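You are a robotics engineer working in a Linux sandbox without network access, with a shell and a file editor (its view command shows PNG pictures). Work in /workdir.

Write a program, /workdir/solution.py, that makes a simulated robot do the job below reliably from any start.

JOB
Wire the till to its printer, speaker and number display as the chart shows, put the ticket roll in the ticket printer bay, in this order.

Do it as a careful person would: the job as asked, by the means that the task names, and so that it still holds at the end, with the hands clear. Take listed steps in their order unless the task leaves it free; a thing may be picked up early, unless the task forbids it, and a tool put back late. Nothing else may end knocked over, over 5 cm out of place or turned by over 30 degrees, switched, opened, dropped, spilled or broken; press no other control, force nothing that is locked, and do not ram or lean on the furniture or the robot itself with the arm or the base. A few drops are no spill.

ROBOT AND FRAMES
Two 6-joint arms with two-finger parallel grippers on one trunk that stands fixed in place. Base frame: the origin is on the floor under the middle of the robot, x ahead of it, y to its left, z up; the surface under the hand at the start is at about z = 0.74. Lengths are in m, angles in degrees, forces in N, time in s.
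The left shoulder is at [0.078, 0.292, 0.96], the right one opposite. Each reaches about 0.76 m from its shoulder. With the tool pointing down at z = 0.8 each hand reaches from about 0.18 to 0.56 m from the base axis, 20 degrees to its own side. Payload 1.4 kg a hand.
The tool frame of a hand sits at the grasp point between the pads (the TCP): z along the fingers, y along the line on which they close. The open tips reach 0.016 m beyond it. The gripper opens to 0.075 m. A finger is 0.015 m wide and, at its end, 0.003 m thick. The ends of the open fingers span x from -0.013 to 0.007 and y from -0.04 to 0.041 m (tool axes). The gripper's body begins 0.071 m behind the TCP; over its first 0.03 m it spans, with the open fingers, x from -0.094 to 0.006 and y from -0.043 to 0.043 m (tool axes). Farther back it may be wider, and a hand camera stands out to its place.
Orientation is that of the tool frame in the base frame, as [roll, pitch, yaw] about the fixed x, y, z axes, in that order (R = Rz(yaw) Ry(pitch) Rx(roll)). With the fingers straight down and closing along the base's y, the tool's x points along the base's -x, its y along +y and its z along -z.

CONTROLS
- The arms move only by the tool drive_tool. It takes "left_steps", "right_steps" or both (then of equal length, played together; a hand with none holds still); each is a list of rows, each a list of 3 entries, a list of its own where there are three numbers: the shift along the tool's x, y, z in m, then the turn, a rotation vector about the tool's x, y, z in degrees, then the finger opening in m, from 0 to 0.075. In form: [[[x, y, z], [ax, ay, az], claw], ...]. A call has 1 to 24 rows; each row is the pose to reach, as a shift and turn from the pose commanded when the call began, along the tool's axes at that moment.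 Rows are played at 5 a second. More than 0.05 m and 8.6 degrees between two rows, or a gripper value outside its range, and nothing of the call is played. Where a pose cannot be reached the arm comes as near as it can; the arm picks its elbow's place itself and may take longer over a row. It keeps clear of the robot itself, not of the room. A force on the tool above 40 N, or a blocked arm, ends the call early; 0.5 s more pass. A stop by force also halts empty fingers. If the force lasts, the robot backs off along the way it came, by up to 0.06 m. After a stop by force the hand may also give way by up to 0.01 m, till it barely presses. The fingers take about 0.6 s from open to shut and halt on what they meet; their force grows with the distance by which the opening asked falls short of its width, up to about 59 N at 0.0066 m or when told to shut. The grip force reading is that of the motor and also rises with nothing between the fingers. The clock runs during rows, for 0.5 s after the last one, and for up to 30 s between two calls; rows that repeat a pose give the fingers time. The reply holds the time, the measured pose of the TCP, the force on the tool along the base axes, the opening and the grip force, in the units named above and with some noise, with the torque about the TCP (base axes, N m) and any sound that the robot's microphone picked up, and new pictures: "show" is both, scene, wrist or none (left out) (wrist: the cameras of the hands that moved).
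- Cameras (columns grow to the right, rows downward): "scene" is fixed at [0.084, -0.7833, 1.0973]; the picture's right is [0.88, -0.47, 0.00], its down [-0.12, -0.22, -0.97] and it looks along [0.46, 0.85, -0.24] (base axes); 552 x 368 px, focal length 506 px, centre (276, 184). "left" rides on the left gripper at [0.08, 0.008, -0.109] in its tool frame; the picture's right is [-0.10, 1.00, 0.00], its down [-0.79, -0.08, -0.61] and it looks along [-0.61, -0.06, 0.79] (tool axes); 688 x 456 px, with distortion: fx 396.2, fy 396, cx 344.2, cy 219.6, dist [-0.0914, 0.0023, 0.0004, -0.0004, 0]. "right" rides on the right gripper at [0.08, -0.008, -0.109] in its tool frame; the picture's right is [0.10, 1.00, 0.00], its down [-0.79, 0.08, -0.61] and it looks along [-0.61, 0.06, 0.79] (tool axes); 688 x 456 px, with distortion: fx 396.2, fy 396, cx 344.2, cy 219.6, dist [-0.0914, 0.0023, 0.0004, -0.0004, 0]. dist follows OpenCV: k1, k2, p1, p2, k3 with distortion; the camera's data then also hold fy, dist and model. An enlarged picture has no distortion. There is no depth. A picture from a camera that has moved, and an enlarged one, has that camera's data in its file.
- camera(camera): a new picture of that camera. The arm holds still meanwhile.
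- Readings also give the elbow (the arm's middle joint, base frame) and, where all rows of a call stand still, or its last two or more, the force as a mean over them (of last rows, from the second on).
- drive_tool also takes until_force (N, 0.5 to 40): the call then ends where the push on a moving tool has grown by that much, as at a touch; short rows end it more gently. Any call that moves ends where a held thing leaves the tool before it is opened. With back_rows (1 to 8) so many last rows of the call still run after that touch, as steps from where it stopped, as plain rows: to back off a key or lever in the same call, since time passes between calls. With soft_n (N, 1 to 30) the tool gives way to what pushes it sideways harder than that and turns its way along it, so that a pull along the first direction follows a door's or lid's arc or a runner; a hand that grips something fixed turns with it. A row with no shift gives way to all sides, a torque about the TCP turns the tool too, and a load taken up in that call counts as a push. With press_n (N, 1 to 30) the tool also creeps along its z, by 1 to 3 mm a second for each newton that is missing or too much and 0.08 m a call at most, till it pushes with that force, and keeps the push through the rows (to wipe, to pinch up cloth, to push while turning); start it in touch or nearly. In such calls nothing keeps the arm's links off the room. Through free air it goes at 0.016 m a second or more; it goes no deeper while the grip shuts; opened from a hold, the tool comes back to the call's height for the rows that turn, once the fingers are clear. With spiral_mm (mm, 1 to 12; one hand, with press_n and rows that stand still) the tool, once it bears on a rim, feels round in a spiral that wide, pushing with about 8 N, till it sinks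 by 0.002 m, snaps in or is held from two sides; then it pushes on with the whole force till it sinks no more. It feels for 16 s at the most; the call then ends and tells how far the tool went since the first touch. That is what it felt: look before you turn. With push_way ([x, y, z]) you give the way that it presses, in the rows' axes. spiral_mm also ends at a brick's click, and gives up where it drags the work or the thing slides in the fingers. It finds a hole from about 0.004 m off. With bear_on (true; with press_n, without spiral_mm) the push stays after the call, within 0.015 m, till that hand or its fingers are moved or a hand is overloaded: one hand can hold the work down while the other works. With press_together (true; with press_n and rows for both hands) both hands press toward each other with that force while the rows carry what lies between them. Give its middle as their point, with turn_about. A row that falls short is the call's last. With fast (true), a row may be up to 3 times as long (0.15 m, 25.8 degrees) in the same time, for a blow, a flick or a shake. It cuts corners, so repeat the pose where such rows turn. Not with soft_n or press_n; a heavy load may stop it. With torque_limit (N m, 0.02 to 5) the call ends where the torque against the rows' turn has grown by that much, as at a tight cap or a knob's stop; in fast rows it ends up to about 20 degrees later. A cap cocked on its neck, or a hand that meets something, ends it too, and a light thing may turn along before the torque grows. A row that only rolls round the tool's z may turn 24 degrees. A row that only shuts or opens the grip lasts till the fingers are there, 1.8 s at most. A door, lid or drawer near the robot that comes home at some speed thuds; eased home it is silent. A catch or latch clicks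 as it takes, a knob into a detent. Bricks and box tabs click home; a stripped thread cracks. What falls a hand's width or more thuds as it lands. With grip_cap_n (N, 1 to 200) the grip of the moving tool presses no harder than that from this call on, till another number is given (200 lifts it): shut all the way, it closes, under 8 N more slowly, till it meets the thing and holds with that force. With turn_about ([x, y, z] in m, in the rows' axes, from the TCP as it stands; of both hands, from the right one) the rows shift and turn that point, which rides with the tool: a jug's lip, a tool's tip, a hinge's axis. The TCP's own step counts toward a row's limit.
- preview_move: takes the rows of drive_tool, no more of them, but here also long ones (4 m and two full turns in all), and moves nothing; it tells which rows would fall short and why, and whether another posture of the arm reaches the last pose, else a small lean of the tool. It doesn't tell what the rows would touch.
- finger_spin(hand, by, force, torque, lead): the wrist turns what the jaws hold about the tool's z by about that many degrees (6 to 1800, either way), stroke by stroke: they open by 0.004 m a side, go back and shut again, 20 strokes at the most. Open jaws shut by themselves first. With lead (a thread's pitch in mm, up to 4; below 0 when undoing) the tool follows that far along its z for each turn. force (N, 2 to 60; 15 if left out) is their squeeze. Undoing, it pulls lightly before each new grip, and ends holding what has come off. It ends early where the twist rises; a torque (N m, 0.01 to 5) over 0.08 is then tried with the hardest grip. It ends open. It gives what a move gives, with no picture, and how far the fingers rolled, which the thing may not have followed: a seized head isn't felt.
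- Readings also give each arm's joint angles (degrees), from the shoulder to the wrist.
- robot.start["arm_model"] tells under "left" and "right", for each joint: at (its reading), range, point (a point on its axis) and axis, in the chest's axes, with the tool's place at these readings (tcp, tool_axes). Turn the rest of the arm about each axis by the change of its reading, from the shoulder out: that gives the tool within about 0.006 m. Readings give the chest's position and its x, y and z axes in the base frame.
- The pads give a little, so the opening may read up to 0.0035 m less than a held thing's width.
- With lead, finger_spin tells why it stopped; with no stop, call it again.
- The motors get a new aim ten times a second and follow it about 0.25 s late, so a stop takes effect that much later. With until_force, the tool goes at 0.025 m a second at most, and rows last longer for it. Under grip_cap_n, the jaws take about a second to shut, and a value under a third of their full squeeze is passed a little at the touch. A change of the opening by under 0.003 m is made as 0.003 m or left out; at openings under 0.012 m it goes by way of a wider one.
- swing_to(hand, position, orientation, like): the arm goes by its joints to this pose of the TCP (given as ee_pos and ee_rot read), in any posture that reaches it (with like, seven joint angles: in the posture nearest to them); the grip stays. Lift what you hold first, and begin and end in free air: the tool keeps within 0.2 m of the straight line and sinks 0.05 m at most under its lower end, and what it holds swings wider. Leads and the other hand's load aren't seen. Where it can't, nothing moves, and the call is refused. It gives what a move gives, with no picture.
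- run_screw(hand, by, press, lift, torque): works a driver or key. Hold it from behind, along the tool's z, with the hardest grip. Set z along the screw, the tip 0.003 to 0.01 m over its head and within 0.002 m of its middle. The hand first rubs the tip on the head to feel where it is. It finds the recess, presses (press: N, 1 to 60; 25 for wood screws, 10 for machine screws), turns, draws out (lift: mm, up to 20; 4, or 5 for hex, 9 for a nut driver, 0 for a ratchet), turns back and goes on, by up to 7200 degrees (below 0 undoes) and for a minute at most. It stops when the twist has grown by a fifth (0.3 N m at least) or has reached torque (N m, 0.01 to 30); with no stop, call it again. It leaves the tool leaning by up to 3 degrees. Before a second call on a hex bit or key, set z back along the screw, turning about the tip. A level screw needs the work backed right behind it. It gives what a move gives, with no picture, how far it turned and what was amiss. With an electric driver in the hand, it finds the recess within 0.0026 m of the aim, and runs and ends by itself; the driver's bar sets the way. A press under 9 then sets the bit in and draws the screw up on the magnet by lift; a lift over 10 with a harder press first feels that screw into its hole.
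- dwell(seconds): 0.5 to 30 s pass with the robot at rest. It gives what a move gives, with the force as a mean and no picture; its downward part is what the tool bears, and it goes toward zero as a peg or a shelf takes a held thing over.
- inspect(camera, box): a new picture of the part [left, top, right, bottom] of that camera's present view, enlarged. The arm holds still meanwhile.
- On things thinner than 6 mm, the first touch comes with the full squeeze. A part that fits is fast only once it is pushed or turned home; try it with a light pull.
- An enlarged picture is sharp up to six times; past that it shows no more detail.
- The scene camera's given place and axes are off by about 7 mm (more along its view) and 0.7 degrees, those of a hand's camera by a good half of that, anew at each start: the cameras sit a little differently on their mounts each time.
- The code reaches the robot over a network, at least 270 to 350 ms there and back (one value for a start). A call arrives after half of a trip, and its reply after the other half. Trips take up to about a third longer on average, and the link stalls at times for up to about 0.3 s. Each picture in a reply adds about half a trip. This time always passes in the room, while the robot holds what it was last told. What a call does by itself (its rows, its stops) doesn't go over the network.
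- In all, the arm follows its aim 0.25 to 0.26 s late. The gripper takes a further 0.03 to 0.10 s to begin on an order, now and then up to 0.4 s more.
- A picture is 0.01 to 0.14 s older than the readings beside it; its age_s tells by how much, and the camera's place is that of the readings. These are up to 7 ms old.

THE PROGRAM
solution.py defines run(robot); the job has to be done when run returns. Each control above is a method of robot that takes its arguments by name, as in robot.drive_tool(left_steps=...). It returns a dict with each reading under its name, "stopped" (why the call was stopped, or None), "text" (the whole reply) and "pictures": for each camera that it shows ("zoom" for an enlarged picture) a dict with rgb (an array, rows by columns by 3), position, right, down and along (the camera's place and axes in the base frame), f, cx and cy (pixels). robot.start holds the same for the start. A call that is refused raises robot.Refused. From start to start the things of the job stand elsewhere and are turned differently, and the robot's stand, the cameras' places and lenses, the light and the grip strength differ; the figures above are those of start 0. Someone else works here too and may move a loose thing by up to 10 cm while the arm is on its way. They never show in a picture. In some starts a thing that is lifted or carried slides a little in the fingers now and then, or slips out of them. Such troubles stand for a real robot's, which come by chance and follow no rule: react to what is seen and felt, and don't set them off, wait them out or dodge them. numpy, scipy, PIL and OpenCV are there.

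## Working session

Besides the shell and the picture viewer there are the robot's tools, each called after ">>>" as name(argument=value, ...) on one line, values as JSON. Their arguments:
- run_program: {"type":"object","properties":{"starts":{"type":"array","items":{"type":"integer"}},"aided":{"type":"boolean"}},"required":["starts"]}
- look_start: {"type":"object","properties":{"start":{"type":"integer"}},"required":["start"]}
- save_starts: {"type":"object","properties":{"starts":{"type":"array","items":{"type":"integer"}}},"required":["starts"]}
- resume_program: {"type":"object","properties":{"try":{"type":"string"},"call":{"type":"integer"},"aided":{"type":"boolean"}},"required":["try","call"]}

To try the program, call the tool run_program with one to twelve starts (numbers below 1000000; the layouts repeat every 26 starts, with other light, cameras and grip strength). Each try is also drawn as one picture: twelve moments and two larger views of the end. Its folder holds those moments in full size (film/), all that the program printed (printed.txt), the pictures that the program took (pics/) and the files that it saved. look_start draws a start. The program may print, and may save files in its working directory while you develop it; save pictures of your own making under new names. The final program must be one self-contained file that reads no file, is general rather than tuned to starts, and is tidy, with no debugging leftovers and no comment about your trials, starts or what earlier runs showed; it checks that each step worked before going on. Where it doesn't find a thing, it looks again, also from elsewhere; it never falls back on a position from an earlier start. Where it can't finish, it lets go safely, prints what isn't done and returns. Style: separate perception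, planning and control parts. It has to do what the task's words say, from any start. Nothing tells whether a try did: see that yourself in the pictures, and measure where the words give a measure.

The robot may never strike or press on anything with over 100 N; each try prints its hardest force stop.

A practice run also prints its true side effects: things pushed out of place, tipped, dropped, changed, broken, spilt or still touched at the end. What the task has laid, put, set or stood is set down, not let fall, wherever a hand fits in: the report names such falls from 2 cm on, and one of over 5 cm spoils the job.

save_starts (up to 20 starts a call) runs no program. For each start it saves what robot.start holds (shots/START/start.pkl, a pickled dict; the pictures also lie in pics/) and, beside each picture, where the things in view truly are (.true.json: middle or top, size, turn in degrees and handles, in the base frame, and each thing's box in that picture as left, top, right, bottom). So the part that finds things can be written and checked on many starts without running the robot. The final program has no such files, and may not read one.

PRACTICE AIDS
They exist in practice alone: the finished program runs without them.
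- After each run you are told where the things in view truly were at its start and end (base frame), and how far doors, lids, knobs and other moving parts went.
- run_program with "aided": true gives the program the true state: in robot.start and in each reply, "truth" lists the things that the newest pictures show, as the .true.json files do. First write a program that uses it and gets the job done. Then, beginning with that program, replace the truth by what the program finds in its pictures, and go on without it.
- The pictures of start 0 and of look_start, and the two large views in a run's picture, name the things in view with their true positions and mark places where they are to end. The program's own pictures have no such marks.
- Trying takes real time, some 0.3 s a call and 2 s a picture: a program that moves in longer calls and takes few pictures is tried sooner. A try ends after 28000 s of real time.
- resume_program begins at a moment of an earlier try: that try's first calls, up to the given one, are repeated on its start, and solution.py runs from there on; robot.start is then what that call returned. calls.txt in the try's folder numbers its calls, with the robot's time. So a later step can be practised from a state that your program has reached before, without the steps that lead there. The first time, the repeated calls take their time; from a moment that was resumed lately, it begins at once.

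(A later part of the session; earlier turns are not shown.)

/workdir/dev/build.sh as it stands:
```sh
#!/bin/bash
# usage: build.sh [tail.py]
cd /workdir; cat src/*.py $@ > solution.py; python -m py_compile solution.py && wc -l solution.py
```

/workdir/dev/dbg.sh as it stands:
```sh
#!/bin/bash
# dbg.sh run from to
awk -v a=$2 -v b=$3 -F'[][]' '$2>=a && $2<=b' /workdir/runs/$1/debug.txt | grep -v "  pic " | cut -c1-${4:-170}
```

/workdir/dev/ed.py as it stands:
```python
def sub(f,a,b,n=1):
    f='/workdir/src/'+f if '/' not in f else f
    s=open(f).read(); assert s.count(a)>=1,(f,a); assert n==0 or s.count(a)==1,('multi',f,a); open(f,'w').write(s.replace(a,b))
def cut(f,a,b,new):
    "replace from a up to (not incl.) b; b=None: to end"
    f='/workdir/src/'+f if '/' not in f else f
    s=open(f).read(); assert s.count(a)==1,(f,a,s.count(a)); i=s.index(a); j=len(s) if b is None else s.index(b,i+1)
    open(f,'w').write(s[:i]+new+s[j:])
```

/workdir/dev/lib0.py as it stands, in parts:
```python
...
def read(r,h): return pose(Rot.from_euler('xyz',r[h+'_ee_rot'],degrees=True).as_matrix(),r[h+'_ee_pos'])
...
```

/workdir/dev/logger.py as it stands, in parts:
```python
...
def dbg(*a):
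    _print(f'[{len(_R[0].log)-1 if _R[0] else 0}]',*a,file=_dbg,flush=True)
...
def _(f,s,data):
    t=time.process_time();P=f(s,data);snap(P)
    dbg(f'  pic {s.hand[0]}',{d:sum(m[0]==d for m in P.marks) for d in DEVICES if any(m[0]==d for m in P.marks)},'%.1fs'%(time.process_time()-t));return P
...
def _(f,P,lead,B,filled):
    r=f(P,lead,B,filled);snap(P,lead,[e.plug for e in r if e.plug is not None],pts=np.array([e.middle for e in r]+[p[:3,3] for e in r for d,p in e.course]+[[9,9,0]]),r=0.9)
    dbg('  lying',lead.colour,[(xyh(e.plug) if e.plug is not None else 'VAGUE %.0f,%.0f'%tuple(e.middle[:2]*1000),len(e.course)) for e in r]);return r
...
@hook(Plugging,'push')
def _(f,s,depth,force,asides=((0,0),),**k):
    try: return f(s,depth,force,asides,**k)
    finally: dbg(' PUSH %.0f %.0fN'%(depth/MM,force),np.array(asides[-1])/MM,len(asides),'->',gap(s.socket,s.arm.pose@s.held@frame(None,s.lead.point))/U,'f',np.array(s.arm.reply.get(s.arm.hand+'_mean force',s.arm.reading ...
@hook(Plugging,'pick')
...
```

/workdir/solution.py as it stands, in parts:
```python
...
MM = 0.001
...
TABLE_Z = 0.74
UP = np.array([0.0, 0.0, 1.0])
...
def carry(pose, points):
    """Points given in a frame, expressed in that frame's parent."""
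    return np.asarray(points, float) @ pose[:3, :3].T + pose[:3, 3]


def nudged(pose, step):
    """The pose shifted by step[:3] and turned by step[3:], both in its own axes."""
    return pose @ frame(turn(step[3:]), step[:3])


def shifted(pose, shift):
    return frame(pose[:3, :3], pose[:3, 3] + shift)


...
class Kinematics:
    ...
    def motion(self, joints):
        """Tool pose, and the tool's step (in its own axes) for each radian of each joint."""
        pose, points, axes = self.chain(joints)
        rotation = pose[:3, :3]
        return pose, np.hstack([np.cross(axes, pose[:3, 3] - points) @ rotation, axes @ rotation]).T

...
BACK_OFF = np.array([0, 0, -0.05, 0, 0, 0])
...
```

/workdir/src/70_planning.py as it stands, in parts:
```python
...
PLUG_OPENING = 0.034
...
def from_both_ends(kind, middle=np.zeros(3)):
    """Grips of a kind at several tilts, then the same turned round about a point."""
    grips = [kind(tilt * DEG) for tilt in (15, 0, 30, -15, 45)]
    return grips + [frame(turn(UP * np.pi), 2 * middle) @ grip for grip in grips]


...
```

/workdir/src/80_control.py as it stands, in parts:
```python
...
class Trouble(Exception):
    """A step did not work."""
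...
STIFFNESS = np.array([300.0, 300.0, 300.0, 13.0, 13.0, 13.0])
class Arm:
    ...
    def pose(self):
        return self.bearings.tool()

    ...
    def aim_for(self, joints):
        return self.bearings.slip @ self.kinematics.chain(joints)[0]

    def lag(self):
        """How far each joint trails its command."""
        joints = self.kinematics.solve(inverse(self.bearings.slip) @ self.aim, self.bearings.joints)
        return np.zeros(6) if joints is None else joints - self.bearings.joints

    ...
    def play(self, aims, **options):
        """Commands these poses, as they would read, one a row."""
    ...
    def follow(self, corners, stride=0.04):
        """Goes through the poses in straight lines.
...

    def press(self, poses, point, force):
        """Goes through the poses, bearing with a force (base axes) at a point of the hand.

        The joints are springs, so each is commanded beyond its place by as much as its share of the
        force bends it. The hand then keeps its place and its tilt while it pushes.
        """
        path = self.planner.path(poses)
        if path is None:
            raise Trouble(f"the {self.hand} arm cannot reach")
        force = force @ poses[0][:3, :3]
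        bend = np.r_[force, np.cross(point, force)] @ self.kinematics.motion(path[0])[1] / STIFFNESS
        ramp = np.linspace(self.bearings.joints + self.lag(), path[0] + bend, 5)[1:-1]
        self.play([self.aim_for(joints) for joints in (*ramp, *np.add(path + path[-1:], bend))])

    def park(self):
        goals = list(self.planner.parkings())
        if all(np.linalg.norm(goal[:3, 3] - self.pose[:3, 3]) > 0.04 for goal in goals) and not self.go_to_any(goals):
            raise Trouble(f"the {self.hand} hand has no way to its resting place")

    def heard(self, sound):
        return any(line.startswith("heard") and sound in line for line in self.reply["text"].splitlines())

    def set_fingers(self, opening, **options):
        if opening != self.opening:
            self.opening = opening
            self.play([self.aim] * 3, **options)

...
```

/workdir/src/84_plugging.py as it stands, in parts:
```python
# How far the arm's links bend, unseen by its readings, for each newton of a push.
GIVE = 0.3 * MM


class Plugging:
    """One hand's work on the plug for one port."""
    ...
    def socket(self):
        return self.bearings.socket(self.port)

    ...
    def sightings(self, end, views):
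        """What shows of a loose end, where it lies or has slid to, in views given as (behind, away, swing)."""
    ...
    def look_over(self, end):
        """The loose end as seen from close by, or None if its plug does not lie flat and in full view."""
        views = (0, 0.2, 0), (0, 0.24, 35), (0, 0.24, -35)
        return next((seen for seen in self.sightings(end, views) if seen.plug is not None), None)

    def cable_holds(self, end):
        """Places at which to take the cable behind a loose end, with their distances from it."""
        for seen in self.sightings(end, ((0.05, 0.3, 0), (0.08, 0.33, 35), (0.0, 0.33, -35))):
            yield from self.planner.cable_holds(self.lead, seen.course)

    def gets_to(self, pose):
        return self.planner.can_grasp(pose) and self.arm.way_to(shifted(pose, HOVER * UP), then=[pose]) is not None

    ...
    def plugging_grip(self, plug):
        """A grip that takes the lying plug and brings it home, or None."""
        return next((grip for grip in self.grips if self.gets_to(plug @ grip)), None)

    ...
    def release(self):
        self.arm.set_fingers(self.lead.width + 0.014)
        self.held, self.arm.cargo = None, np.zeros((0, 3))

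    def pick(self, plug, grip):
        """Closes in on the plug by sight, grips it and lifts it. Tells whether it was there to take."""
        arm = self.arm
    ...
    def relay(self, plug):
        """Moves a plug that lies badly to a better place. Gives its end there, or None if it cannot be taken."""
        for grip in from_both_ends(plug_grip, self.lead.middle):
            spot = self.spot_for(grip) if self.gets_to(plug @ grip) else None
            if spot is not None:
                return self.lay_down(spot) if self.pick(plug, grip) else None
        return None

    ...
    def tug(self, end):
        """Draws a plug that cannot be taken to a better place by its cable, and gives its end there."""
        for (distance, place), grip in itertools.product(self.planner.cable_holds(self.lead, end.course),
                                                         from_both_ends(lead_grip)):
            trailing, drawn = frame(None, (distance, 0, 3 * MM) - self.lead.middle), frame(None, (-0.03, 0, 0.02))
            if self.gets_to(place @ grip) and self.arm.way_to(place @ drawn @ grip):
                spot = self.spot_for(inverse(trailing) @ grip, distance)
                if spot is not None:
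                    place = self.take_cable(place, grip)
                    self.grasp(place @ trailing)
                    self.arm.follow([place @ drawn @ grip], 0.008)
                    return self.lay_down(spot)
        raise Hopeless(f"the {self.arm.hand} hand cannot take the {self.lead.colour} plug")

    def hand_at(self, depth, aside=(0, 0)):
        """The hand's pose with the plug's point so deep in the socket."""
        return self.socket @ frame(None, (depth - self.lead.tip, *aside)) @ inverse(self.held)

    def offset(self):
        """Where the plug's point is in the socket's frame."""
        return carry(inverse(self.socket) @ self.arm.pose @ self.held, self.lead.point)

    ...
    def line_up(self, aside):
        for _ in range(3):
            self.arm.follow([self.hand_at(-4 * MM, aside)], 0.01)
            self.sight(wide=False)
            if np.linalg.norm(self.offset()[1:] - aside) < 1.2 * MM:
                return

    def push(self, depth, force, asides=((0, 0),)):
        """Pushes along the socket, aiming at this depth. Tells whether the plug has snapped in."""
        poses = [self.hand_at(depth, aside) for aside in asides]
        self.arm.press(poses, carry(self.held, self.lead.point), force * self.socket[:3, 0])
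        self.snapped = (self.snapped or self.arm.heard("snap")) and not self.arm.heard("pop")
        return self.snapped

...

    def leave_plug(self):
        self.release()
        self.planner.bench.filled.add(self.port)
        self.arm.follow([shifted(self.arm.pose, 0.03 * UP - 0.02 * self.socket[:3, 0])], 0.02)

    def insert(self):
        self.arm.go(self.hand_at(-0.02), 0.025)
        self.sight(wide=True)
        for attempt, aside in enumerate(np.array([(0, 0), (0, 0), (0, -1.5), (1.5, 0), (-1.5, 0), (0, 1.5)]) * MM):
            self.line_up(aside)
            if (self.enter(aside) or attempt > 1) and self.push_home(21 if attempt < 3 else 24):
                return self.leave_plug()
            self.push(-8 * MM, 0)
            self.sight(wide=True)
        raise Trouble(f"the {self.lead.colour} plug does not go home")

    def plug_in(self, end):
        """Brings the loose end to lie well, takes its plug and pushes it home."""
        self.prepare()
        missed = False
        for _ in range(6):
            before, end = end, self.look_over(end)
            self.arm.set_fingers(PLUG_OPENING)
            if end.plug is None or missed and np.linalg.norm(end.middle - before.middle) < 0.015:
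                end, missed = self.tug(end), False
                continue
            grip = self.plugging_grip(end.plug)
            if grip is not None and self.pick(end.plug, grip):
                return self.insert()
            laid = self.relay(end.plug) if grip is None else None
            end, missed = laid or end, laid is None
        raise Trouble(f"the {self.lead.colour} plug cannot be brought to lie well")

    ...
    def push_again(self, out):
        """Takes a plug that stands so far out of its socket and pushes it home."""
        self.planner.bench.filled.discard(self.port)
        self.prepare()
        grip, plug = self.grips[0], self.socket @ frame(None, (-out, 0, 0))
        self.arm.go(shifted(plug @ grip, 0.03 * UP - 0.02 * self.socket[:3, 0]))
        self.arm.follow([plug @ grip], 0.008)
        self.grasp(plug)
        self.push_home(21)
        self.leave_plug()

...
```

```bash
cd /workdir; cat > /tmp/e2.py <<'EOF'
exec(open('/workdir/dev/ed.py').read())
f='84_plugging.py'
cut(f,'    def cable_holds(self, end):','    def gets_to(self, pose):','''    def trace(self, end):
        """The course of the cable behind a loose end."""
        views = (0.05, 0.3, 0), (0.08, 0.33, 35), (0.0, 0.33, -35)
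        course = next((seen.course for seen in self.sightings(end, views) if len(seen.course) >= 4), None)
        if course is None:
            raise Trouble(f"the {self.lead.colour} plug is not where it was")
        return course

''')
sub(f,'''        for (distance, place), grip in itertools.product(self.planner.cable_holds(self.lead, end.course),
                                                         from_both_ends(lead_grip)):
''','''        holds = self.planner.cable_holds(self.lead, self.trace(end))
        self.arm.set_fingers(PLUG_OPENING)
        for (distance, place), grip in itertools.product(holds, from_both_ends(lead_grip)):
''')
sub(f,'''            before, end = end, self.look_over(end)
            self.arm.set_fingers(PLUG_OPENING)
            if end.plug is None or missed and np.linalg.norm(end.middle - before.middle) < 0.015:
                end, missed = self.tug(end), False
                continue
            grip = self.plugging_grip(end.plug)
            if grip is not None and self.pick(end.plug, grip):
                return self.insert()
            laid = self.relay(end.plug) if grip is None else None
            end, missed = laid or end, laid is None
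''','''            seen = self.look_over(end)
            if seen is None or missed and np.linalg.norm(seen.middle - end.middle) < 0.015:
                end, missed = self.tug(seen or end), False
                continue
            self.arm.set_fingers(PLUG_OPENING)
            grip = self.plugging_grip(seen.plug)
            if grip is not None and self.pick(seen.plug, grip):
                return self.insert()
            laid = self.relay(seen.plug) if grip is None else None
            end, missed = laid or seen, laid is None
''')
EOF
python /tmp/e2.py; dev/dbg.sh 024_start22 25 92 200
```

```text
[26]   near ('(579,32,745.9,h-21)', array([ 0.6, -0.4, -0.2,  0. ,  0. , -0. ])) 0.99 true [0.569, 0.036, 0.746] -112.0 90
[27]  closed in [-0.1  0.  -0.3  0.1  0.   0. ] f [-0.9, 0.0, 1.6]
[28]  grasp w 0.0148 f [-1.6, 0.6, 1.8]
[29]  picked w 0.0148 [ 0.1  0.  -0.2  0.  -0.   0.1]
[33]   held [ 0.4  0.  -0.5  0.4  0.1 -0.3] 0.96
[33]  SIGHT [-18.1  -0.7   1.9   0.3  -0.2  -0.1] true [0.637, 0.013, 0.787] -135.0 90
[35]   glimpse failed
[35]   held [ 0.4  0.2  0.4  0.1 -0.  -0. ] 0.93
[35]  SIGHT [-3.3  1.3  0.8  0.2  0.  -0.2] true [0.649, 0.007, 0.786] -135.0 90
[37]   glimpse failed
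[37]   held [-0.3  0.1 -0.2 -0.1  0.1  0.2] 0.91
[37]  SIGHT [-3.4  0.4  0.6  0.1  0.1 -0.2] true [0.649, 0.007, 0.785] -135.0 90
[38]  PUSH 0 0N [0. 0.] 1 -> [ 0.3  0.5  0.6  0.1  0.1 -0.2] f [-6.5  2.7  0.2]
[39]  PUSH 4 4N [0. 0.] 1 -> [ 4.2 -0.1  2.2 -0.1  0.  -0.1] f [-7.9  7.1  1.3]
[40]  PUSH 10 9N [0. 0.] 1 -> [ 5.8 -0.9  1.7 -0.3  0.9  0.3] f [-12.7  12.2   3.9]
[41]  PUSH 4 4N [0. 0.] 20 -> [ 4.4  0.1  0.  -0.2 -0.1  0.1] f [ 4.9 -0.5 -1.2]
[42]  PUSH 10 9N [0. 0.] 1 -> [ 6.  -0.6  0.1 -0.3  1.2  0.2] f [-11.8  10.6   3.2]
[43]  PUSH -8 0N [0. 0.] 1 -> [-8.5 -0.8 -2.  -0.2  0.2  0.2] f [11.9 -4.9 -2.4]
[45]   held [-0.3 -0.1  0.1 -0.1 -0.  -0.1] 0.93
[45]  SIGHT [-9.8 -1.4 -4.1 -0.3  0.4  0.2] true [0.642, 0.007, 0.781] -135.0 90
[47]   held [ 0.2  0.1 -0.5  0.  -0.1  0.1] 0.92
[47]  SIGHT [-3.3  1.4  2.   0.1 -0.4  0.2] true [0.648, 0.004, 0.787] -135.0 90
[49]   held [-0.  -0.3  0.  -0.1  0.1  0. ] 0.94
[49]  SIGHT [-3.2  0.4 -0.3 -0.3  0.2 -0.1] true [0.648, 0.004, 0.785] -135.0 90
[50]  PUSH 0 0N [0. 0.] 1 -> [ 1.   0.2  1.3 -0.1 -0.1 -0.1] f [-4.1  2.9  1.1]
[51]  PUSH 4 4N [0. 0.] 1 -> [ 3.7 -0.3  0.6 -0.1 -0.  -0. ] f [-3.7  3.7  0.9]
[52]  PUSH 10 9N [0. 0.] 1 -> [ 5.4 -1.7  0.7 -0.4  1.   0.2] f [-12.9  11.    4.2]
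[53]  PUSH 4 4N [0. 0.] 20 -> [ 4.1 -0.6  0.5 -0.2 -0.  -0.2] f [ 8.7 -1.3  1.1]
[54]  PUSH 10 9N [0. 0.] 1 -> [ 5.8 -1.1 -0.2 -0.5  1.3  0.2] f [-15.6  11.9   2.8]
[55]  PUSH -8 0N [0. 0.] 1 -> [-9.4 -0.8 -3.2  0.   0.6  0.2] f [ 5.8 -2.1 -0.2]
[57]   held [ 0.1  0.1  0.5 -0.  -0.1 -0. ] 0.93
[57]  SIGHT [-9.9 -1.2 -3.8 -0.   0.6  0.1] true [0.642, 0.007, 0.782] -135.0 89
[59]   held [-0.1  0.1 -0.2 -0.1  0.1  0. ] 0.91
[59]  SIGHT [-2.5  1.2  2.   0.2 -0.5  0.1] true [0.649, 0.004, 0.787] -135.0 90
[61]   held [-0.  -0.1  0.3  0.   0.1 -0. ] 0.94
[61]  SIGHT [-5.4  0.4 -2.3 -0.1  0.2  0. ] true [0.647, 0.005, 0.783] -135.0 90
[62]  PUSH 0 0N [ 0.  -1.5] 1 -> [ 1.   0.7 -0.3  0.  -0.1 -0.2] f [-6.1  2.6 -0.3]
[63]  PUSH 4 4N [ 0.  -1.5] 1 -> [ 3.5 -0.8 -0.2 -0.3  0.3 -0. ] f [-9.6  6.4  2.6]
[64]  PUSH 10 9N [ 0.  -1.5] 1 -> [ 5.4 -1.1 -1.4 -0.4  1.3  0.3] f [0.8 4.6 4.4]
[65]  PUSH 4 4N [ 0.  -1.5] 20 -> [ 3.6 -0.1 -1.9 -0.3  0.1 -0.2] f [3.4 1.3 0.3]
[66]  PUSH 10 9N [ 0.  -1.5] 1 -> [ 5.5 -0.3 -1.5 -0.3  1.1  0.3] f [0.5 5.8 5.3]
[67]  PUSH 14 12N [0. 0.] 1 -> [ 6.9 -0.9 -1.2 -0.4  2.   0.4] f [-12.8  12.2   3.5]
[68]  PUSH 14 15N [0. 0.] 1 -> [ 7.6 -0.6 -0.6 -0.4  1.7  0.5] f [-0.3  7.4  5. ]
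[69]  PUSH 14 18N [0. 0.] 1 -> [ 8.1 -0.8  0.1 -0.3  1.5  0.4] f [-14.2  15.3   4.2]
[70]  PUSH 14 21N [0. 0.] 1 -> [ 8.9 -0.8  0.9 -0.4  1.4  0.5] f [-17.2  15.8   3.6]
[71]  PUSH 14 9N [0. 0.] 1 -> [ 5.9 -0.2 -1.7 -0.5  1.9  0.5] f [1.1 5.7 6.7]
[72]  PUSH 14 0N [0. 0.] 1 -> [ 3.5  0.1 -4.3 -0.5  2.5  0.6] f [-9.2  6.5  2.8]
[73]  PUSH -8 0N [0. 0.] 1 -> [-9.1 -0.9 -2.3 -0.1  0.3  0.4] f [ 6.2 -3.  -1.7]
[75]   held [ 0.2  0.  -0.  -0.2 -0.2 -0. ] 0.94
[75]  SIGHT [-9.4 -1.1 -3.4 -0.3  0.3  0.3] true [0.643, 0.006, 0.782] -134.0 90
[77]   held [ 0.4  0.4  0.1  0.1 -0.3 -0. ] 0.85
[77]  SIGHT [-1.9  1.7  3.1  0.1 -0.6 -0.1] true [0.65, 0.004, 0.788] -135.0 90
[79]   held [-0.3 -0.5 -0.2 -0.   0.1 -0.1] 0.94
[79]  SIGHT [-4.1  1.2 -0.4  0.  -0.1 -0.1] true [0.648, 0.005, 0.785] -135.0 90
[80]  PUSH 0 0N [1.5 0. ] 1 -> [ 0.1  1.7  0.4  0.  -0.2 -0.2] f [-11.5   4.8   0.4]
[81]  PUSH 4 4N [1.5 0. ] 1 -> [ 3.7  0.6  1.9 -0.4  0.3 -0.1] f [-10.4   4.6   1. ]
[82]  PUSH 10 9N [1.5 0. ] 1 -> [ 5.7 -0.2  1.1 -0.7  1.1 -0.1] f [-13.2  11.    3.8]
[83]  PUSH 4 4N [1.5 0. ] 20 -> [ 4.2  1.5  0.3 -0.2  0.1 -0.1] f [4.1 0.8 0.5]
[84]  PUSH 10 9N [1.5 0. ] 1 -> [ 5.7  0.8  0.1 -0.2  1.2  0.2] f [-18.4  12.8   3.7]
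[85]  PUSH 14 12N [0. 0.] 1 -> [ 7.5  0.4 -0.3 -0.4  1.7  0.4] f [-16.8  13.7   5.2]
[86]  PUSH 14 15N [0. 0.] 1 -> [ 8.3  0.9  0.3 -0.2  1.7  0.7] f [-5.5  9.3  5.3]
[87]  PUSH 14 18N [0. 0.] 1 -> [ 9.3  0.6  1.  -0.2  1.5  0.5] f [-13.4  14.8   3.5]
[88]  PUSH 14 21N [0. 0.] 1 -> [ 9.8  0.3  0.8 -0.1  1.4  0.5] f [-17.8  17.3   3.6]
[89]    ! [] stopped in row 5 (left hand): the arm was blocked; the commanded pose is now the measured one
[90]  PUSH 14 24N [0. 0.] 1 -> [ 4.3  0.4 -3.9 -0.1  2.8  0.7] f [ 6.2 -2.2 -1. ]
[90] >>> Trying again, as the left arm did not get there: stopped in row 5 (left hand): the arm was blocked; the commanded pose is now the measured one.
[91]  PUSH -15 0N [0. 0.] 1 -> [-9.8 -0.5  3.6 -0.1 -1.3 -0.1] f [0.4 0.1 0.3]
```

```bash
cd /workdir; grep -A1 -H "\] 20 ->" runs/0*/debug.txt | cut -c1-150 | grep -v "^--" | head -60; cat dev/mkres.sh; ls dev; sed -n 1,40p dev/x7.py
```

```text
runs/016_start16/debug.txt:[261]  PUSH 4 4N [0. 0.] 20 -> [ 4.4 -0.8 -1.   0.1 -0.   0.1] f [-0.6  1.4 -5.4]
runs/016_start16/debug.txt-[262]  PUSH 10 9N [0. 0.] 1 -> [11.   0.5 -1.   0.3  0.5  0.3] f [-9.4  1.2 -1.7]
runs/024_start22/debug.txt:[41]  PUSH 4 4N [0. 0.] 20 -> [ 4.4  0.1  0.  -0.2 -0.1  0.1] f [ 4.9 -0.5 -1.2]
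runs/024_start22/debug.txt-[42]  PUSH 10 9N [0. 0.] 1 -> [ 6.  -0.6  0.1 -0.3  1.2  0.2] f [-11.8  10.6   3.2]
runs/024_start22/debug.txt:[53]  PUSH 4 4N [0. 0.] 20 -> [ 4.1 -0.6  0.5 -0.2 -0.  -0.2] f [ 8.7 -1.3  1.1]
runs/024_start22/debug.txt-[54]  PUSH 10 9N [0. 0.] 1 -> [ 5.8 -1.1 -0.2 -0.5  1.3  0.2] f [-15.6  11.9   2.8]
runs/024_start22/debug.txt:[65]  PUSH 4 4N [ 0.  -1.5] 20 -> [ 3.6 -0.1 -1.9 -0.3  0.1 -0.2] f [3.4 1.3 0.3]
runs/024_start22/debug.txt-[66]  PUSH 10 9N [ 0.  -1.5] 1 -> [ 5.5 -0.3 -1.5 -0.3  1.1  0.3] f [0.5 5.8 5.3]
runs/024_start22/debug.txt:[83]  PUSH 4 4N [1.5 0. ] 20 -> [ 4.2  1.5  0.3 -0.2  0.1 -0.1] f [4.1 0.8 0.5]
runs/024_start22/debug.txt-[84]  PUSH 10 9N [1.5 0. ] 1 -> [ 5.7  0.8  0.1 -0.2  1.2  0.2] f [-18.4  12.8   3.7]
#!/bin/bash
# mkres.sh run call : builds solution.py that resumes the job from that call of the run (filled ports read from printed.txt)
cd /workdir
python - "$1" "$2" <<'P'
import sys,re,pickle,base64,zlib,cv2,numpy as np
run,call=sys.argv[1],int(sys.argv[2])
log=pickle.load(open(f'runs/{run}/log.pkl','rb'))
S=log[0];S={k:v for k,v in S.items() if k!='truth'}
S['pictures']={c:dict(d,rgb=cv2.imencode('.jpg',d['rgb'],[1,95])[1].tobytes()) for c,d in S['pictures'].items()}
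def plain(o):
    if isinstance(o,dict): return {k:plain(v) for k,v in o.items()}
    if isinstance(o,np.ndarray): return o.tolist()
    return o
done=[(m[2],m[3]) for m in re.finditer(r'\[(\d+)\] Plugged the (\w+) lead into the (\w+)',open(f'runs/{run}/printed.txt').read()) if int(m[1])<=call]
open('dev/xres.py','w').write(f'''
import base64,zlib
_S=pickle.loads(zlib.decompress(base64.b64decode({base64.b64encode(zlib.compress(pickle.dumps(plain(S))))!r})))
for d in _S['pictures'].values(): d['rgb']=cv2.imdecode(np.frombuffer(d['rgb'],np.uint8),1)
@hook(Job,'__init__')
def _(f,s,robot):
    now=robot.start;robot.start=_S;f(s,robot);robot.log[0]=_S
    r=robot.dwell(seconds=0.5)
    for a in s.arms:
        a.note(r);a.aim=a.bearings.read;a.moves_since_stop=0;a.opening=a.reading('width')
    s.bench.filled|={{Port(d,l) for c,d in {done!r} for l in LEADS if l.colour==c}}
''')
print(done)
P
dev/build.sh dev/logger.py dev/xres.py $3
P.pkl
ba.py
ba2.py
build.sh
c22.json
dbg.sh
ed.py
fing.py
glyph.py
kinfit.py
lib0.py
logger.py
m0.png
m1.png
m2.png
mk_picks.py
mkres.sh
montage.py
mv.sh
picks.pkl
plugs.pkl
poses.pkl
replay.py
sfm.py
src.py
stats.py
stats2.py
stats3.py
steps.py
t_13.py
t_22.py
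t_22b.py
t_bay.py
t_bay2.py
t_dims.py
t_ends.py
t_hand.py
t_k.py
t_lag.py
t_lag2.py
t_lag3.py
t_lay.py
t_len.py
t_pick.py
t_plug.py
t_prev.py
t_roll.py
t_roll2.py
t_roll3.py
t_roll4.py
t_row.py
t_seat.py
t_tips.py
t_tips2.py
t_track.py
t_way.py
t_world.py
tri.py
v1.py
v2.py
v3.py
v4.py
v5.py
wire.py
x0.pkl
x1.py
x2.py
x3.py
x4.py
x5.py
x6.py
x7.py
xres.py
# roll scenarios: put the roll somewhere awkward, then let load_roll deal with it
def run(robot):
    robot=Logged(robot)
    try:
        job=Job(robot);roll=job.find_roll();arm=job.roll_arm();arm.study(Port('printer',LEADS[0]));roll=job.find_roll()
        w=Loading(arm);P=arm.planner
        mode=int(round(abs(robot.start['left_ee_pos'][0]+robot.start['left_ee_pos'][1])*1e4))%4
        mode=MODES.get(round(robot.start['truth'][[t['name'] for t in robot.start['truth']].index('ticket roll')]['yaw']),mode)
        print('mode',mode)
        grip=w.free_grip(roll,P.roll_grips(roll,side_grip));w.pick(roll,grip)
        if mode==0:   # topple it on the table
            for spot in P.roll_spots():
                pose=shifted(spot,0.03*UP)@frame(turn([55*DEG,0,0]))@side_grip(10*DEG)
                if P.can_take_roll(pose) and arm.way_to(pose): break
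            arm.go(pose,0.025)
        else:
            tilt=next(P.loading_tilts())
            off={1:(0,0.016,OVER_BAY),2:(0.004,0.001,OVER_BAY),3:(0,0.004,OVER_BAY)}[mode]
            pose=w.hand_at(tilt,off)
            if mode==3:
                c=carry(pose,w.held[:3,3]);pose=frame(None,c)@frame(turn(UP*35*DEG))@frame(None,-c)@pose
            arm.go(pose,0.025)
        arm.set_fingers(OPEN);w.let_go()
        print('dropped');print(job.load_roll());job.arms[0].park()
    except Exception: dbg(traceback.format_exc());raise
    finally: robot.save()
MODES={15:0,132:1,-68:0,-103:2,52:3,85:1,102:0,158:3}
```

```bash
cd /workdir; cat > /tmp/e3.py <<'EOF'
exec(open('/workdir/dev/ed.py').read())
f='84_plugging.py'
cut(f,'    def push(self, depth, force','    def leave_plug(self):','''    def push(self, depth, force, aside=(0, 0)):
        """Pushes along the socket, aiming at this depth. Tells whether the plug has snapped in."""
        self.arm.press(self.hand_at(depth, aside), carry(self.held, self.lead.point), force * self.socket[:3, 0])
        self.snapped = (self.snapped or self.arm.heard("snap")) and not self.arm.heard("pop")
        return self.snapped

    def enter(self, aside):
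        """Slides the plug's tip into the socket. Tells whether it went in, rather than meeting the rim."""
        snapped = any(self.push(depth * MM, force, aside) for depth, force in ((0, 0), (4, 4), (10, 9)))
        return snapped or self.offset()[0] - 9 * GIVE > 5.3 * MM

    def push_home(self):
        """Pushes harder and harder till the plug snaps in. Tells whether it then stands a light pull."""
        home = self.lead.tip + 1 * MM
        snapped = any(self.push(home, force) for force in range(12, 25, 3))
        holds = snapped and self.push(home, -3) and self.offset()[0] > self.lead.tip - 4 * MM
        for force in (9, 0):
            self.push(home, force)
        return holds

''')
sub(f,'''        for attempt, aside in enumerate(np.array([(0, 0), (0, 0), (0, -1.5), (1.5, 0), (-1.5, 0), (0, 1.5)]) * MM):
            self.line_up(aside)
            if (self.enter(aside) or attempt > 1) and self.push_home(21 if attempt < 3 else 24):
''','''        for attempt, aside in enumerate(ASIDES, 1):
            self.line_up(aside)
            if (self.enter(aside) or attempt == len(ASIDES)) and self.push_home():
''')
sub(f,'self.push_home(21)','self.push_home()')
sub(f,'GIVE = 0.3 * MM\n','''GIVE = 0.3 * MM
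# How far to the left and up from a socket's middle a plug is aimed, one go after the other.
ASIDES = np.array([(0, 0), (0, 0), (-1.5, 0), (1.5, 0), (0, -1.5), (0, 1.5), (0, 0)]) * MM
''')
f='80_control.py'
cut(f,'    def press(self, poses, point, force):','    def park(self):','''    def press(self, pose, point, force):
        """Goes to the pose, bearing with a force (base axes) at a point of the hand.

        The joints are springs, so each is commanded beyond its place by as much as its share of the
        force bends it. The hand then keeps its place and its tilt while it pushes.
        """
        joints = self.planner.joints(pose)
        if joints is None:
            raise Trouble(f"the {self.hand} arm cannot reach")
        force = force @ pose[:3, :3]
        bent = joints + np.r_[force, np.cross(point, force)] @ self.kinematics.motion(joints)[1] / STIFFNESS
        ramp = np.linspace(self.bearings.joints + self.lag(), bent, 5)[1:]
        self.play([self.aim_for(each) for each in (*ramp, bent)])

''')
f='/workdir/dev/logger.py'
sub(f,'''def _(f,s,depth,force,asides=((0,0),),**k):
    try: return f(s,depth,force,asides,**k)
    finally: dbg(' PUSH %.0f %.0fN'%(depth/MM,force),np.array(asides[-1])/MM,len(asides),''','''def _(f,s,depth,force,aside=(0,0),**k):
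    try: return f(s,depth,force,aside,**k)
    finally: dbg(' PUSH %.0f %.0fN'%(depth/MM,force),np.array(aside)/MM,1,''')
f='86_loading.py'
sub(f,'''        self.held, self.arm.cargo = None, np.zeros((0, 3))
        self.arm.follow([shifted(nudged(self.arm.pose, 0.6 * BACK_OFF), 0.015 * UP)], 0.015)
''','''        self.held, self.arm.cargo = None, np.zeros((0, 3))
        if self.arm.pose[2, 3] < TABLE_Z + 0.19:
            self.arm.follow([shifted(nudged(self.arm.pose, 0.6 * BACK_OFF), 0.015 * UP)], 0.015)
''')
EOF
python /tmp/e3.py; dev/build.sh dev/logger.py; python -m pyflakes solution.py 2>&1 | head
```

```text
2356 solution.py
python3.13: No module named pyflakes
```

>>> run_program(starts=[12,13,15,20,11,21,5,16], aided=true)

```text
start 12: the program ran to its end; ended at 575 s after 381 calls; force stops 0; side effects: none; picture: runs/025_start12/film.png
truly, at the start (base frame, m): blue lead middle [0.378, 0.068, 0.743]; blue plug middle [0.469, -0.023, 0.746], turned -93.0 degrees; blue plug middle [0.478, 0.147, 0.746], turned -93.0 degrees; green lead middle [0.319, -0.267, 0.743]; green plug middle [0.401, -0.207, 0.746], turned -94.0 degrees; green plug middle [0.392, -0.337, 0.746], turned -94.0 degrees; red lead middle [0.251, -0.271, 0.739]; red plug middle [0.358, -0.084, 0.746], turned -83.0 degrees; red plug middle [0.399, -0.427, 0.746], turned -83.0 degrees; ticket roll middle [0.411, 0.349, 0.773], turned -29.0 degrees; ticket printer bay top [0.584, 0.11, 0.82], turned -90.0 degrees; roll holder middle [0.411, 0.349, 0.745], turned -29.0 degrees
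truly, at the end (base frame, m): blue lead middle [0.447, 0.018, 0.767]; blue plug middle [0.554, -0.067, 0.785], turned -92.0 degrees; blue plug middle [0.523, 0.11, 0.785], turned -90.0 degrees; green lead middle [0.459, -0.313, 0.777]; green plug middle [0.548, -0.256, 0.785], turned -92.0 degrees; green plug middle [0.524, -0.38, 0.785], turned -90.0 degrees; red lead middle [0.408, -0.343, 0.757]; red plug middle [0.548, -0.177, 0.785], turned -92.0 degrees; red plug middle [0.521, -0.515, 0.785], turned -90.0 degrees; ticket roll middle [0.588, 0.109, 0.849], turned -90.0 degrees; ticket printer bay top [0.584, 0.11, 0.82], turned -90.0 degrees; roll holder middle [0.411, 0.349, 0.745], turned -29.0 degrees
[55] Plugged the blue lead into the till.
[101] Plugged the blue lead into the printer.
[161] Plugged the green lead into the speaker.
[209] Plugged the green lead into the till.
[267] Plugged the red lead into the display.
[311] Plugged the red lead into the till.
[381] The job is done.
[381] real time 718 cpu 53

start 13: the program ran to its end; ended at 641 s after 450 calls; force stops 0; side effects: none; picture: runs/025_start13/film.png
truly, at the start (base frame, m): blue lead middle [0.299, 0.053, 0.743]; blue plug middle [0.366, -0.056, 0.746], turned -107.0 degrees; blue plug middle [0.415, 0.107, 0.746], turned -107.0 degrees; green lead middle [0.332, -0.249, 0.743]; green plug middle [0.416, -0.192, 0.746], turned -96.0 degrees; green plug middle [0.403, -0.321, 0.746], turned -96.0 degrees; red lead middle [0.292, -0.321, 0.742]; red plug middle [0.412, -0.143, 0.746], turned -87.0 degrees; red plug middle [0.43, -0.487, 0.746], turned -87.0 degrees; ticket roll middle [0.276, 0.21, 0.773], turned -27.0 degrees; ticket printer bay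 top [0.534, 0.16, 0.82], turned -90.0 degrees; roll holder middle [0.276, 0.209, 0.745], turned -27.0 degrees; cream till middle [0.628, -0.097, 0.808], turned -87.0 degrees
truly, at the end (base frame, m): blue lead middle [0.37, 0.074, 0.767]; blue plug middle [0.451, -0.016, 0.785], turned -88.0 degrees; blue plug middle [0.473, 0.16, 0.785], turned -90.0 degrees; green lead middle [0.39, -0.272, 0.777]; green plug middle [0.462, -0.206, 0.785], turned -87.0 degrees; green plug middle [0.474, -0.33, 0.785], turned -90.0 degrees; red lead middle [0.335, -0.299, 0.757]; red plug middle [0.454, -0.126, 0.785], turned -87.0 degrees; red plug middle [0.472, -0.465, 0.785], turned -90.0 degrees; ticket roll middle [0.535, 0.16, 0.849], turned -90.0 degrees; ticket printer bay top [0.534, 0.16, 0.82], turned -90.0 degrees; roll holder middle [0.276, 0.209, 0.745], turned -27.0 degrees
[81] Plugged the blue lead into the printer.
[141] Plugged the blue lead into the till.
[191] Trying again, as the right arm did not get there: stopped in row 5 (right hand): the arm was blocked; the commanded pose is now the measured one.
[242] Plugged the green lead into the till.
[286] Plugged the green lead into the speaker.
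[338] Plugged the red lead into the till.
[380] Plugged the red lead into the display.
[450] The job is done.
[450] real time 835 cpu 57

start 15: the program ran to its end; ended at 592 s after 403 calls; force stops 0; side effects: none; picture: runs/025_start15/film.png
truly, at the start (base frame, m): blue lead middle [0.273, 0.316, 0.743]; blue plug middle [0.327, 0.2, 0.746], turned -114.0 degrees; blue plug middle [0.395, 0.356, 0.746], turned -114.0 degrees; green lead middle [0.347, 0.084, 0.743]; green plug middle [0.409, 0.165, 0.746], turned -77.0 degrees; green plug middle [0.438, 0.038, 0.746], turned -77.0 degrees; red lead middle [0.286, -0.071, 0.743]; red plug middle [0.398, 0.113, 0.746], turned -84.0 degrees; red plug middle [0.43, -0.231, 0.746], turned -85.0 degrees; ticket roll middle [0.379, 0.65, 0.773], turned -125.0 degrees; ticket printer bay top [0.534, 0.41, 0.82], turned -90.0 degrees
truly, at the end (base frame, m): blue lead middle [0.402, 0.325, 0.766]; blue plug middle [0.517, 0.246, 0.785], turned -98.0 degrees; blue plug middle [0.473, 0.41, 0.785], turned -90.0 degrees; green lead middle [0.411, 0.008, 0.78]; green plug middle [0.491, 0.059, 0.785], turned -98.0 degrees; green plug middle [0.474, -0.08, 0.785], turned -91.0 degrees; red lead middle [0.364, -0.033, 0.757]; red plug middle [0.5, 0.138, 0.785], turned -98.0 degrees; red plug middle [0.471, -0.215, 0.785], turned -89.0 degrees; ticket roll middle [0.534, 0.408, 0.849], turned -90.0 degrees; ticket printer bay top [0.534, 0.41, 0.82], turned -90.0 degrees; roll holder middle [0.379, 0.651, 0.745], turned -125.0 degrees
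[54] Plugged the blue lead into the printer.
[97] Plugged the blue lead into the till.
[150] Plugged the green lead into the speaker.
[193] Plugged the green lead into the till.
[289] Plugged the red lead into the till.
[332] Plugged the red lead into the display.
[403] The job is done.
[403] real time 748 cpu 57

start 20: the program ran to its end; ended at 632 s after 428 calls; force stops 0; side effects: none; picture: runs/025_start20/film.png
truly, at the start (base frame, m): blue lead middle [0.277, 0.095, 0.743]; blue plug middle [0.402, 0.038, 0.746], turned -68.0 degrees; blue plug middle [0.339, 0.196, 0.746], turned -68.0 degrees; green lead middle [0.243, -0.035, 0.744]; green plug middle [0.327, 0.021, 0.746], turned -96.0 degrees; green plug middle [0.313, -0.108, 0.746], turned -96.0 degrees; red lead middle [0.293, -0.226, 0.742]; red plug middle [0.41, -0.045, 0.746], turned -86.0 degrees; red plug middle [0.433, -0.39, 0.746], turned -86.0 degrees; ticket roll middle [0.534, 0.416, 0.773], turned 134.0 degrees; ticket printer bay top [0.534, 0.26, 0.82], turned -90.0 degrees; roll holder middle [0.534, 0.416, 0.745], turned 134.0 degrees
truly, at the end (base frame, m): blue lead middle [0.402, 0.188, 0.766]; blue plug middle [0.517, 0.097, 0.785], turned -98.0 degrees; blue plug middle [0.473, 0.26, 0.785], turned -90.0 degrees; green lead middle [0.407, -0.154, 0.777]; green plug middle [0.473, -0.23, 0.785], turned -90.0 degrees; red lead middle [0.365, -0.178, 0.757]; red plug middle [0.5, -0.011, 0.785], turned -99.0 degrees; red plug middle [0.472, -0.365, 0.785], turned -90.0 degrees; ticket roll middle [0.539, 0.261, 0.849], turned 90.0 degrees; ticket printer bay top [0.534, 0.26, 0.82], turned -90.0 degrees; roll holder middle [0.534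, 0.417, 0.745], turned 134.0 degrees
[49] Plugged the blue lead into the printer.
[93] Plugged the blue lead into the till.
[172] Plugged the green lead into the speaker.
[237] Plugged the green lead into the till.
[293] Plugged the red lead into the till.
[336] Plugged the red lead into the display.
[367] Trying again, as the left arm did not get there: stopped in row 6 (left hand): the held thing left the tool; the commanded pose is now the measured one.
[428] The job is done.
[428] real time 806 cpu 59

start 11: the program ran to its end; ended at 524 s after 360 calls; force stops 0; side effects: none; picture: runs/025_start11/film.png
truly, at the start (base frame, m): blue lead middle [0.341, 0.206, 0.743]; blue plug middle [0.453, 0.144, 0.746], turned -77.0 degrees; blue plug middle [0.415, 0.31, 0.746], turned -77.0 degrees; green lead middle [0.343, -0.042, 0.743]; green plug middle [0.4, 0.042, 0.746], turned -74.0 degrees; green plug middle [0.436, -0.083, 0.746], turned -74.0 degrees; red lead middle [0.291, -0.051, 0.743]; red plug middle [0.386, 0.144, 0.747], turned -78.0 degrees; red plug middle [0.448, -0.198, 0.746], turned -80.0 degrees; ticket roll middle [0.554, 0.474, 0.773], turned -10.0 degrees; ticket printer bay top [0.584, 0.36, 0.82], turned -90.0 degrees; roll holder middle [0.554, 0.474, 0.745], turned -10.0 degrees; cream till middle [0.676, 0.109, 0.808], turned -88.0 degrees
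truly, at the end (base frame, m): blue lead middle [0.42, 0.28, 0.761]; blue plug middle [0.5, 0.194, 0.784], turned -89.0 degrees; blue plug middle [0.523, 0.36, 0.785], turned -90.0 degrees; green lead middle [0.438, -0.067, 0.777]; green plug middle [0.506, 0.004, 0.785], turned -88.0 degrees; green plug middle [0.523, -0.13, 0.785], turned -90.0 degrees; red lead middle [0.387, -0.096, 0.757]; red plug middle [0.502, 0.084, 0.785], turned -89.0 degrees; red plug middle [0.521, -0.265, 0.785], turned -90.0 degrees; ticket roll middle [0.584, 0.359, 0.849], turned -90.0 degrees; ticket printer bay top [0.584, 0.36, 0.82], turned -90.0 degrees; roll holder middle [0.554, 0.474, 0.745], turned -10.0 degrees
[45] Plugged the blue lead into the printer.
[88] Plugged the blue lead into the till.
[140] Plugged the green lead into the speaker.
[188] Plugged the green lead into the till.
[244] Plugged the red lead into the display.
[289] Plugged the red lead into the till.
[360] The job is done.
[360] real time 716 cpu 50

start 21: the program ran to its end; ended at 721 s after 493 calls; force stops 0; side effects: none; picture: runs/025_start21/film.png
truly, at the start (base frame, m): blue lead middle [0.279, 0.023, 0.743]; blue plug middle [0.395, -0.032, 0.746], turned -74.0 degrees; blue plug middle [0.348, 0.131, 0.746], turned -74.0 degrees; green lead middle [0.291, -0.22, 0.743]; green plug middle [0.362, -0.146, 0.746], turned -81.0 degrees; green plug middle [0.372, -0.268, 0.746], turned -75.0 degrees; red lead middle [0.285, -0.239, 0.742]; red plug middle [0.433, -0.08, 0.746], turned -87.0 degrees; red plug middle [0.4, -0.422, 0.746], turned -98.0 degrees; ticket roll middle [0.501, 0.326, 0.773], turned 2.0 degrees; ticket printer bay top [0.534, 0.16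, 0.82], turned -90.0 degrees; roll holder middle [0.501, 0.325, 0.745], turned 2.0 degrees; cream till middle [0.651, -0.106, 0.808], turned -93.0 degrees
truly, at the end (base frame, m): blue lead middle [0.386, 0.075, 0.761]; blue plug middle [0.483, -0.008, 0.785], turned -92.0 degrees; blue plug middle [0.473, 0.16, 0.784], turned -90.0 degrees; green lead middle [0.397, -0.262, 0.777]; green plug middle [0.474, -0.198, 0.785], turned -92.0 degrees; green plug middle [0.474, -0.33, 0.785], turned -90.0 degrees; red lead middle [0.35, -0.29, 0.756]; red plug middle [0.476, -0.118, 0.785], turned -92.0 degrees; red plug middle [0.472, -0.465, 0.785], turned -90.0 degrees; roll holder middle [0.5, 0.325, 0.745], turned 2.0 degrees
[48] Plugged the blue lead into the printer.
[107] Plugged the blue lead into the till.
[160] Plugged the green lead into the speaker.
[209] Plugged the green lead into the till.
[263] Plugged the red lead into the display.
[307] Plugged the red lead into the till.
[333] Trying again, as the left arm did not get there: stopped in row 18 (left hand): the held thing left the tool; the commanded pose is now the measured one.
[374] Trying again, as the roll is not to be seen.
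[413] Trying again, as the roll is not to be seen.
[452] Trying again, as the roll is not to be seen.
[491] Trying again, as the roll is not to be seen.
[493] Not done: putting the roll in the bay.
[493] real time 882 cpu 71

start 5: the program ran to its end; ended at 548 s after 377 calls; force stops 0; side effects: none; picture: runs/025_start5/film.png
truly, at the start (base frame, m): blue lead middle [0.363, 0.193, 0.743]; blue plug middle [0.484, 0.153, 0.746], turned -66.0 degrees; blue plug middle [0.416, 0.309, 0.746], turned -66.0 degrees; green lead middle [0.363, 0.006, 0.743]; green plug middle [0.458, 0.041, 0.746], turned -110.0 degrees; green plug middle [0.415, -0.081, 0.746], turned -110.0 degrees; red lead middle [0.229, -0.079, 0.731]; red plug middle [0.341, 0.103, 0.746], turned -86.0 degrees; red plug middle [0.366, -0.241, 0.746], turned -86.0 degrees; ticket roll middle [0.437, 0.485, 0.773], turned 52.0 degrees; ticket printer bay top [0.584, 0.36, 0.82], turned -90.0 degrees; roll holder middle [0.437, 0.485, 0.745], turned 52.0 degrees
truly, at the end (base frame, m): blue lead middle [0.432, 0.27, 0.768]; blue plug middle [0.526, 0.188, 0.785], turned -85.0 degrees; blue plug middle [0.523, 0.36, 0.785], turned -90.0 degrees; green lead middle [0.457, -0.065, 0.776]; green plug middle [0.544, -0.001, 0.785], turned -85.0 degrees; green plug middle [0.524, -0.13, 0.785], turned -90.0 degrees; red lead middle [0.4, -0.098, 0.757]; red plug middle [0.534, 0.078, 0.785], turned -85.0 degrees; red plug middle [0.519, -0.265, 0.785], turned -90.0 degrees; ticket roll middle [0.586, 0.358, 0.849], turned 90.0 degrees; ticket printer bay top [0.584, 0.36, 0.82], turned -90.0 degrees; roll holder middle [0.438, 0.485, 0.745], turned 52.0 degrees
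[49] Plugged the blue lead into the printer.
[97] Plugged the blue lead into the till.
[152] Plugged the green lead into the speaker.
[197] Plugged the green lead into the till.
[261] Plugged the red lead into the display.
[306] Plugged the red lead into the till.
[377] The job is done.
[377] real time 679 cpu 52

start 16: the program ran to its end; ended at 546 s after 396 calls; force stops 0; side effects: none; picture: runs/025_start16/film.png
truly, at the start (base frame, m): blue lead middle [0.301, -0.029, 0.743]; blue plug middle [0.425, -0.056, 0.746], turned -60.0 degrees; blue plug middle [0.342, 0.092, 0.746], turned -61.0 degrees; green lead middle [0.266, -0.305, 0.743]; green plug middle [0.286, -0.206, 0.746], turned -51.0 degrees; green plug middle [0.368, -0.307, 0.746], turned -51.0 degrees; red lead middle [0.247, -0.235, 0.743]; red plug middle [0.417, -0.104, 0.747], turned -108.0 degrees; red plug middle [0.322, -0.437, 0.746], turned -106.0 degrees; ticket roll middle [0.437, 0.333, 0.773], turned 90.0 degrees; ticket printer bay top [0.534, 0.16, 0.82], turned -90.0 degrees; roll holder middle [0.437, 0.333, 0.745], turned 90.0 degrees; cream till middle [0.655, -0.111, 0.808], turned -93.0 degrees
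truly, at the end (base frame, m): blue lead middle [0.388, 0.074, 0.767]; blue plug middle [0.488, -0.012, 0.785], turned -93.0 degrees; blue plug middle [0.473, 0.16, 0.785], turned -90.0 degrees; green lead middle [0.398, -0.264, 0.777]; green plug middle [0.477, -0.201, 0.785], turned -93.0 degrees; green plug middle [0.473, -0.33, 0.785], turned -90.0 degrees; red lead middle [0.35, -0.292, 0.757]; red plug middle [0.48, -0.121, 0.785], turned -93.0 degrees; red plug middle [0.472, -0.465, 0.785], turned -90.0 degrees; ticket roll middle [0.535, 0.162, 0.849], turned 90.0 degrees; ticket printer bay top [0.534, 0.16, 0.82], turned -90.0 degrees; roll holder middle [0.437, 0.333, 0.745], turned 90.0 degrees
[47] Plugged the blue lead into the printer.
[105] Plugged the blue lead into the till.
[157] Plugged the green lead into the speaker.
[206] Plugged the green lead into the till.
[287] Plugged the red lead into the display.
[332] Plugged the red lead into the till.
[396] The job is done.
[396] real time 736 cpu 50
```

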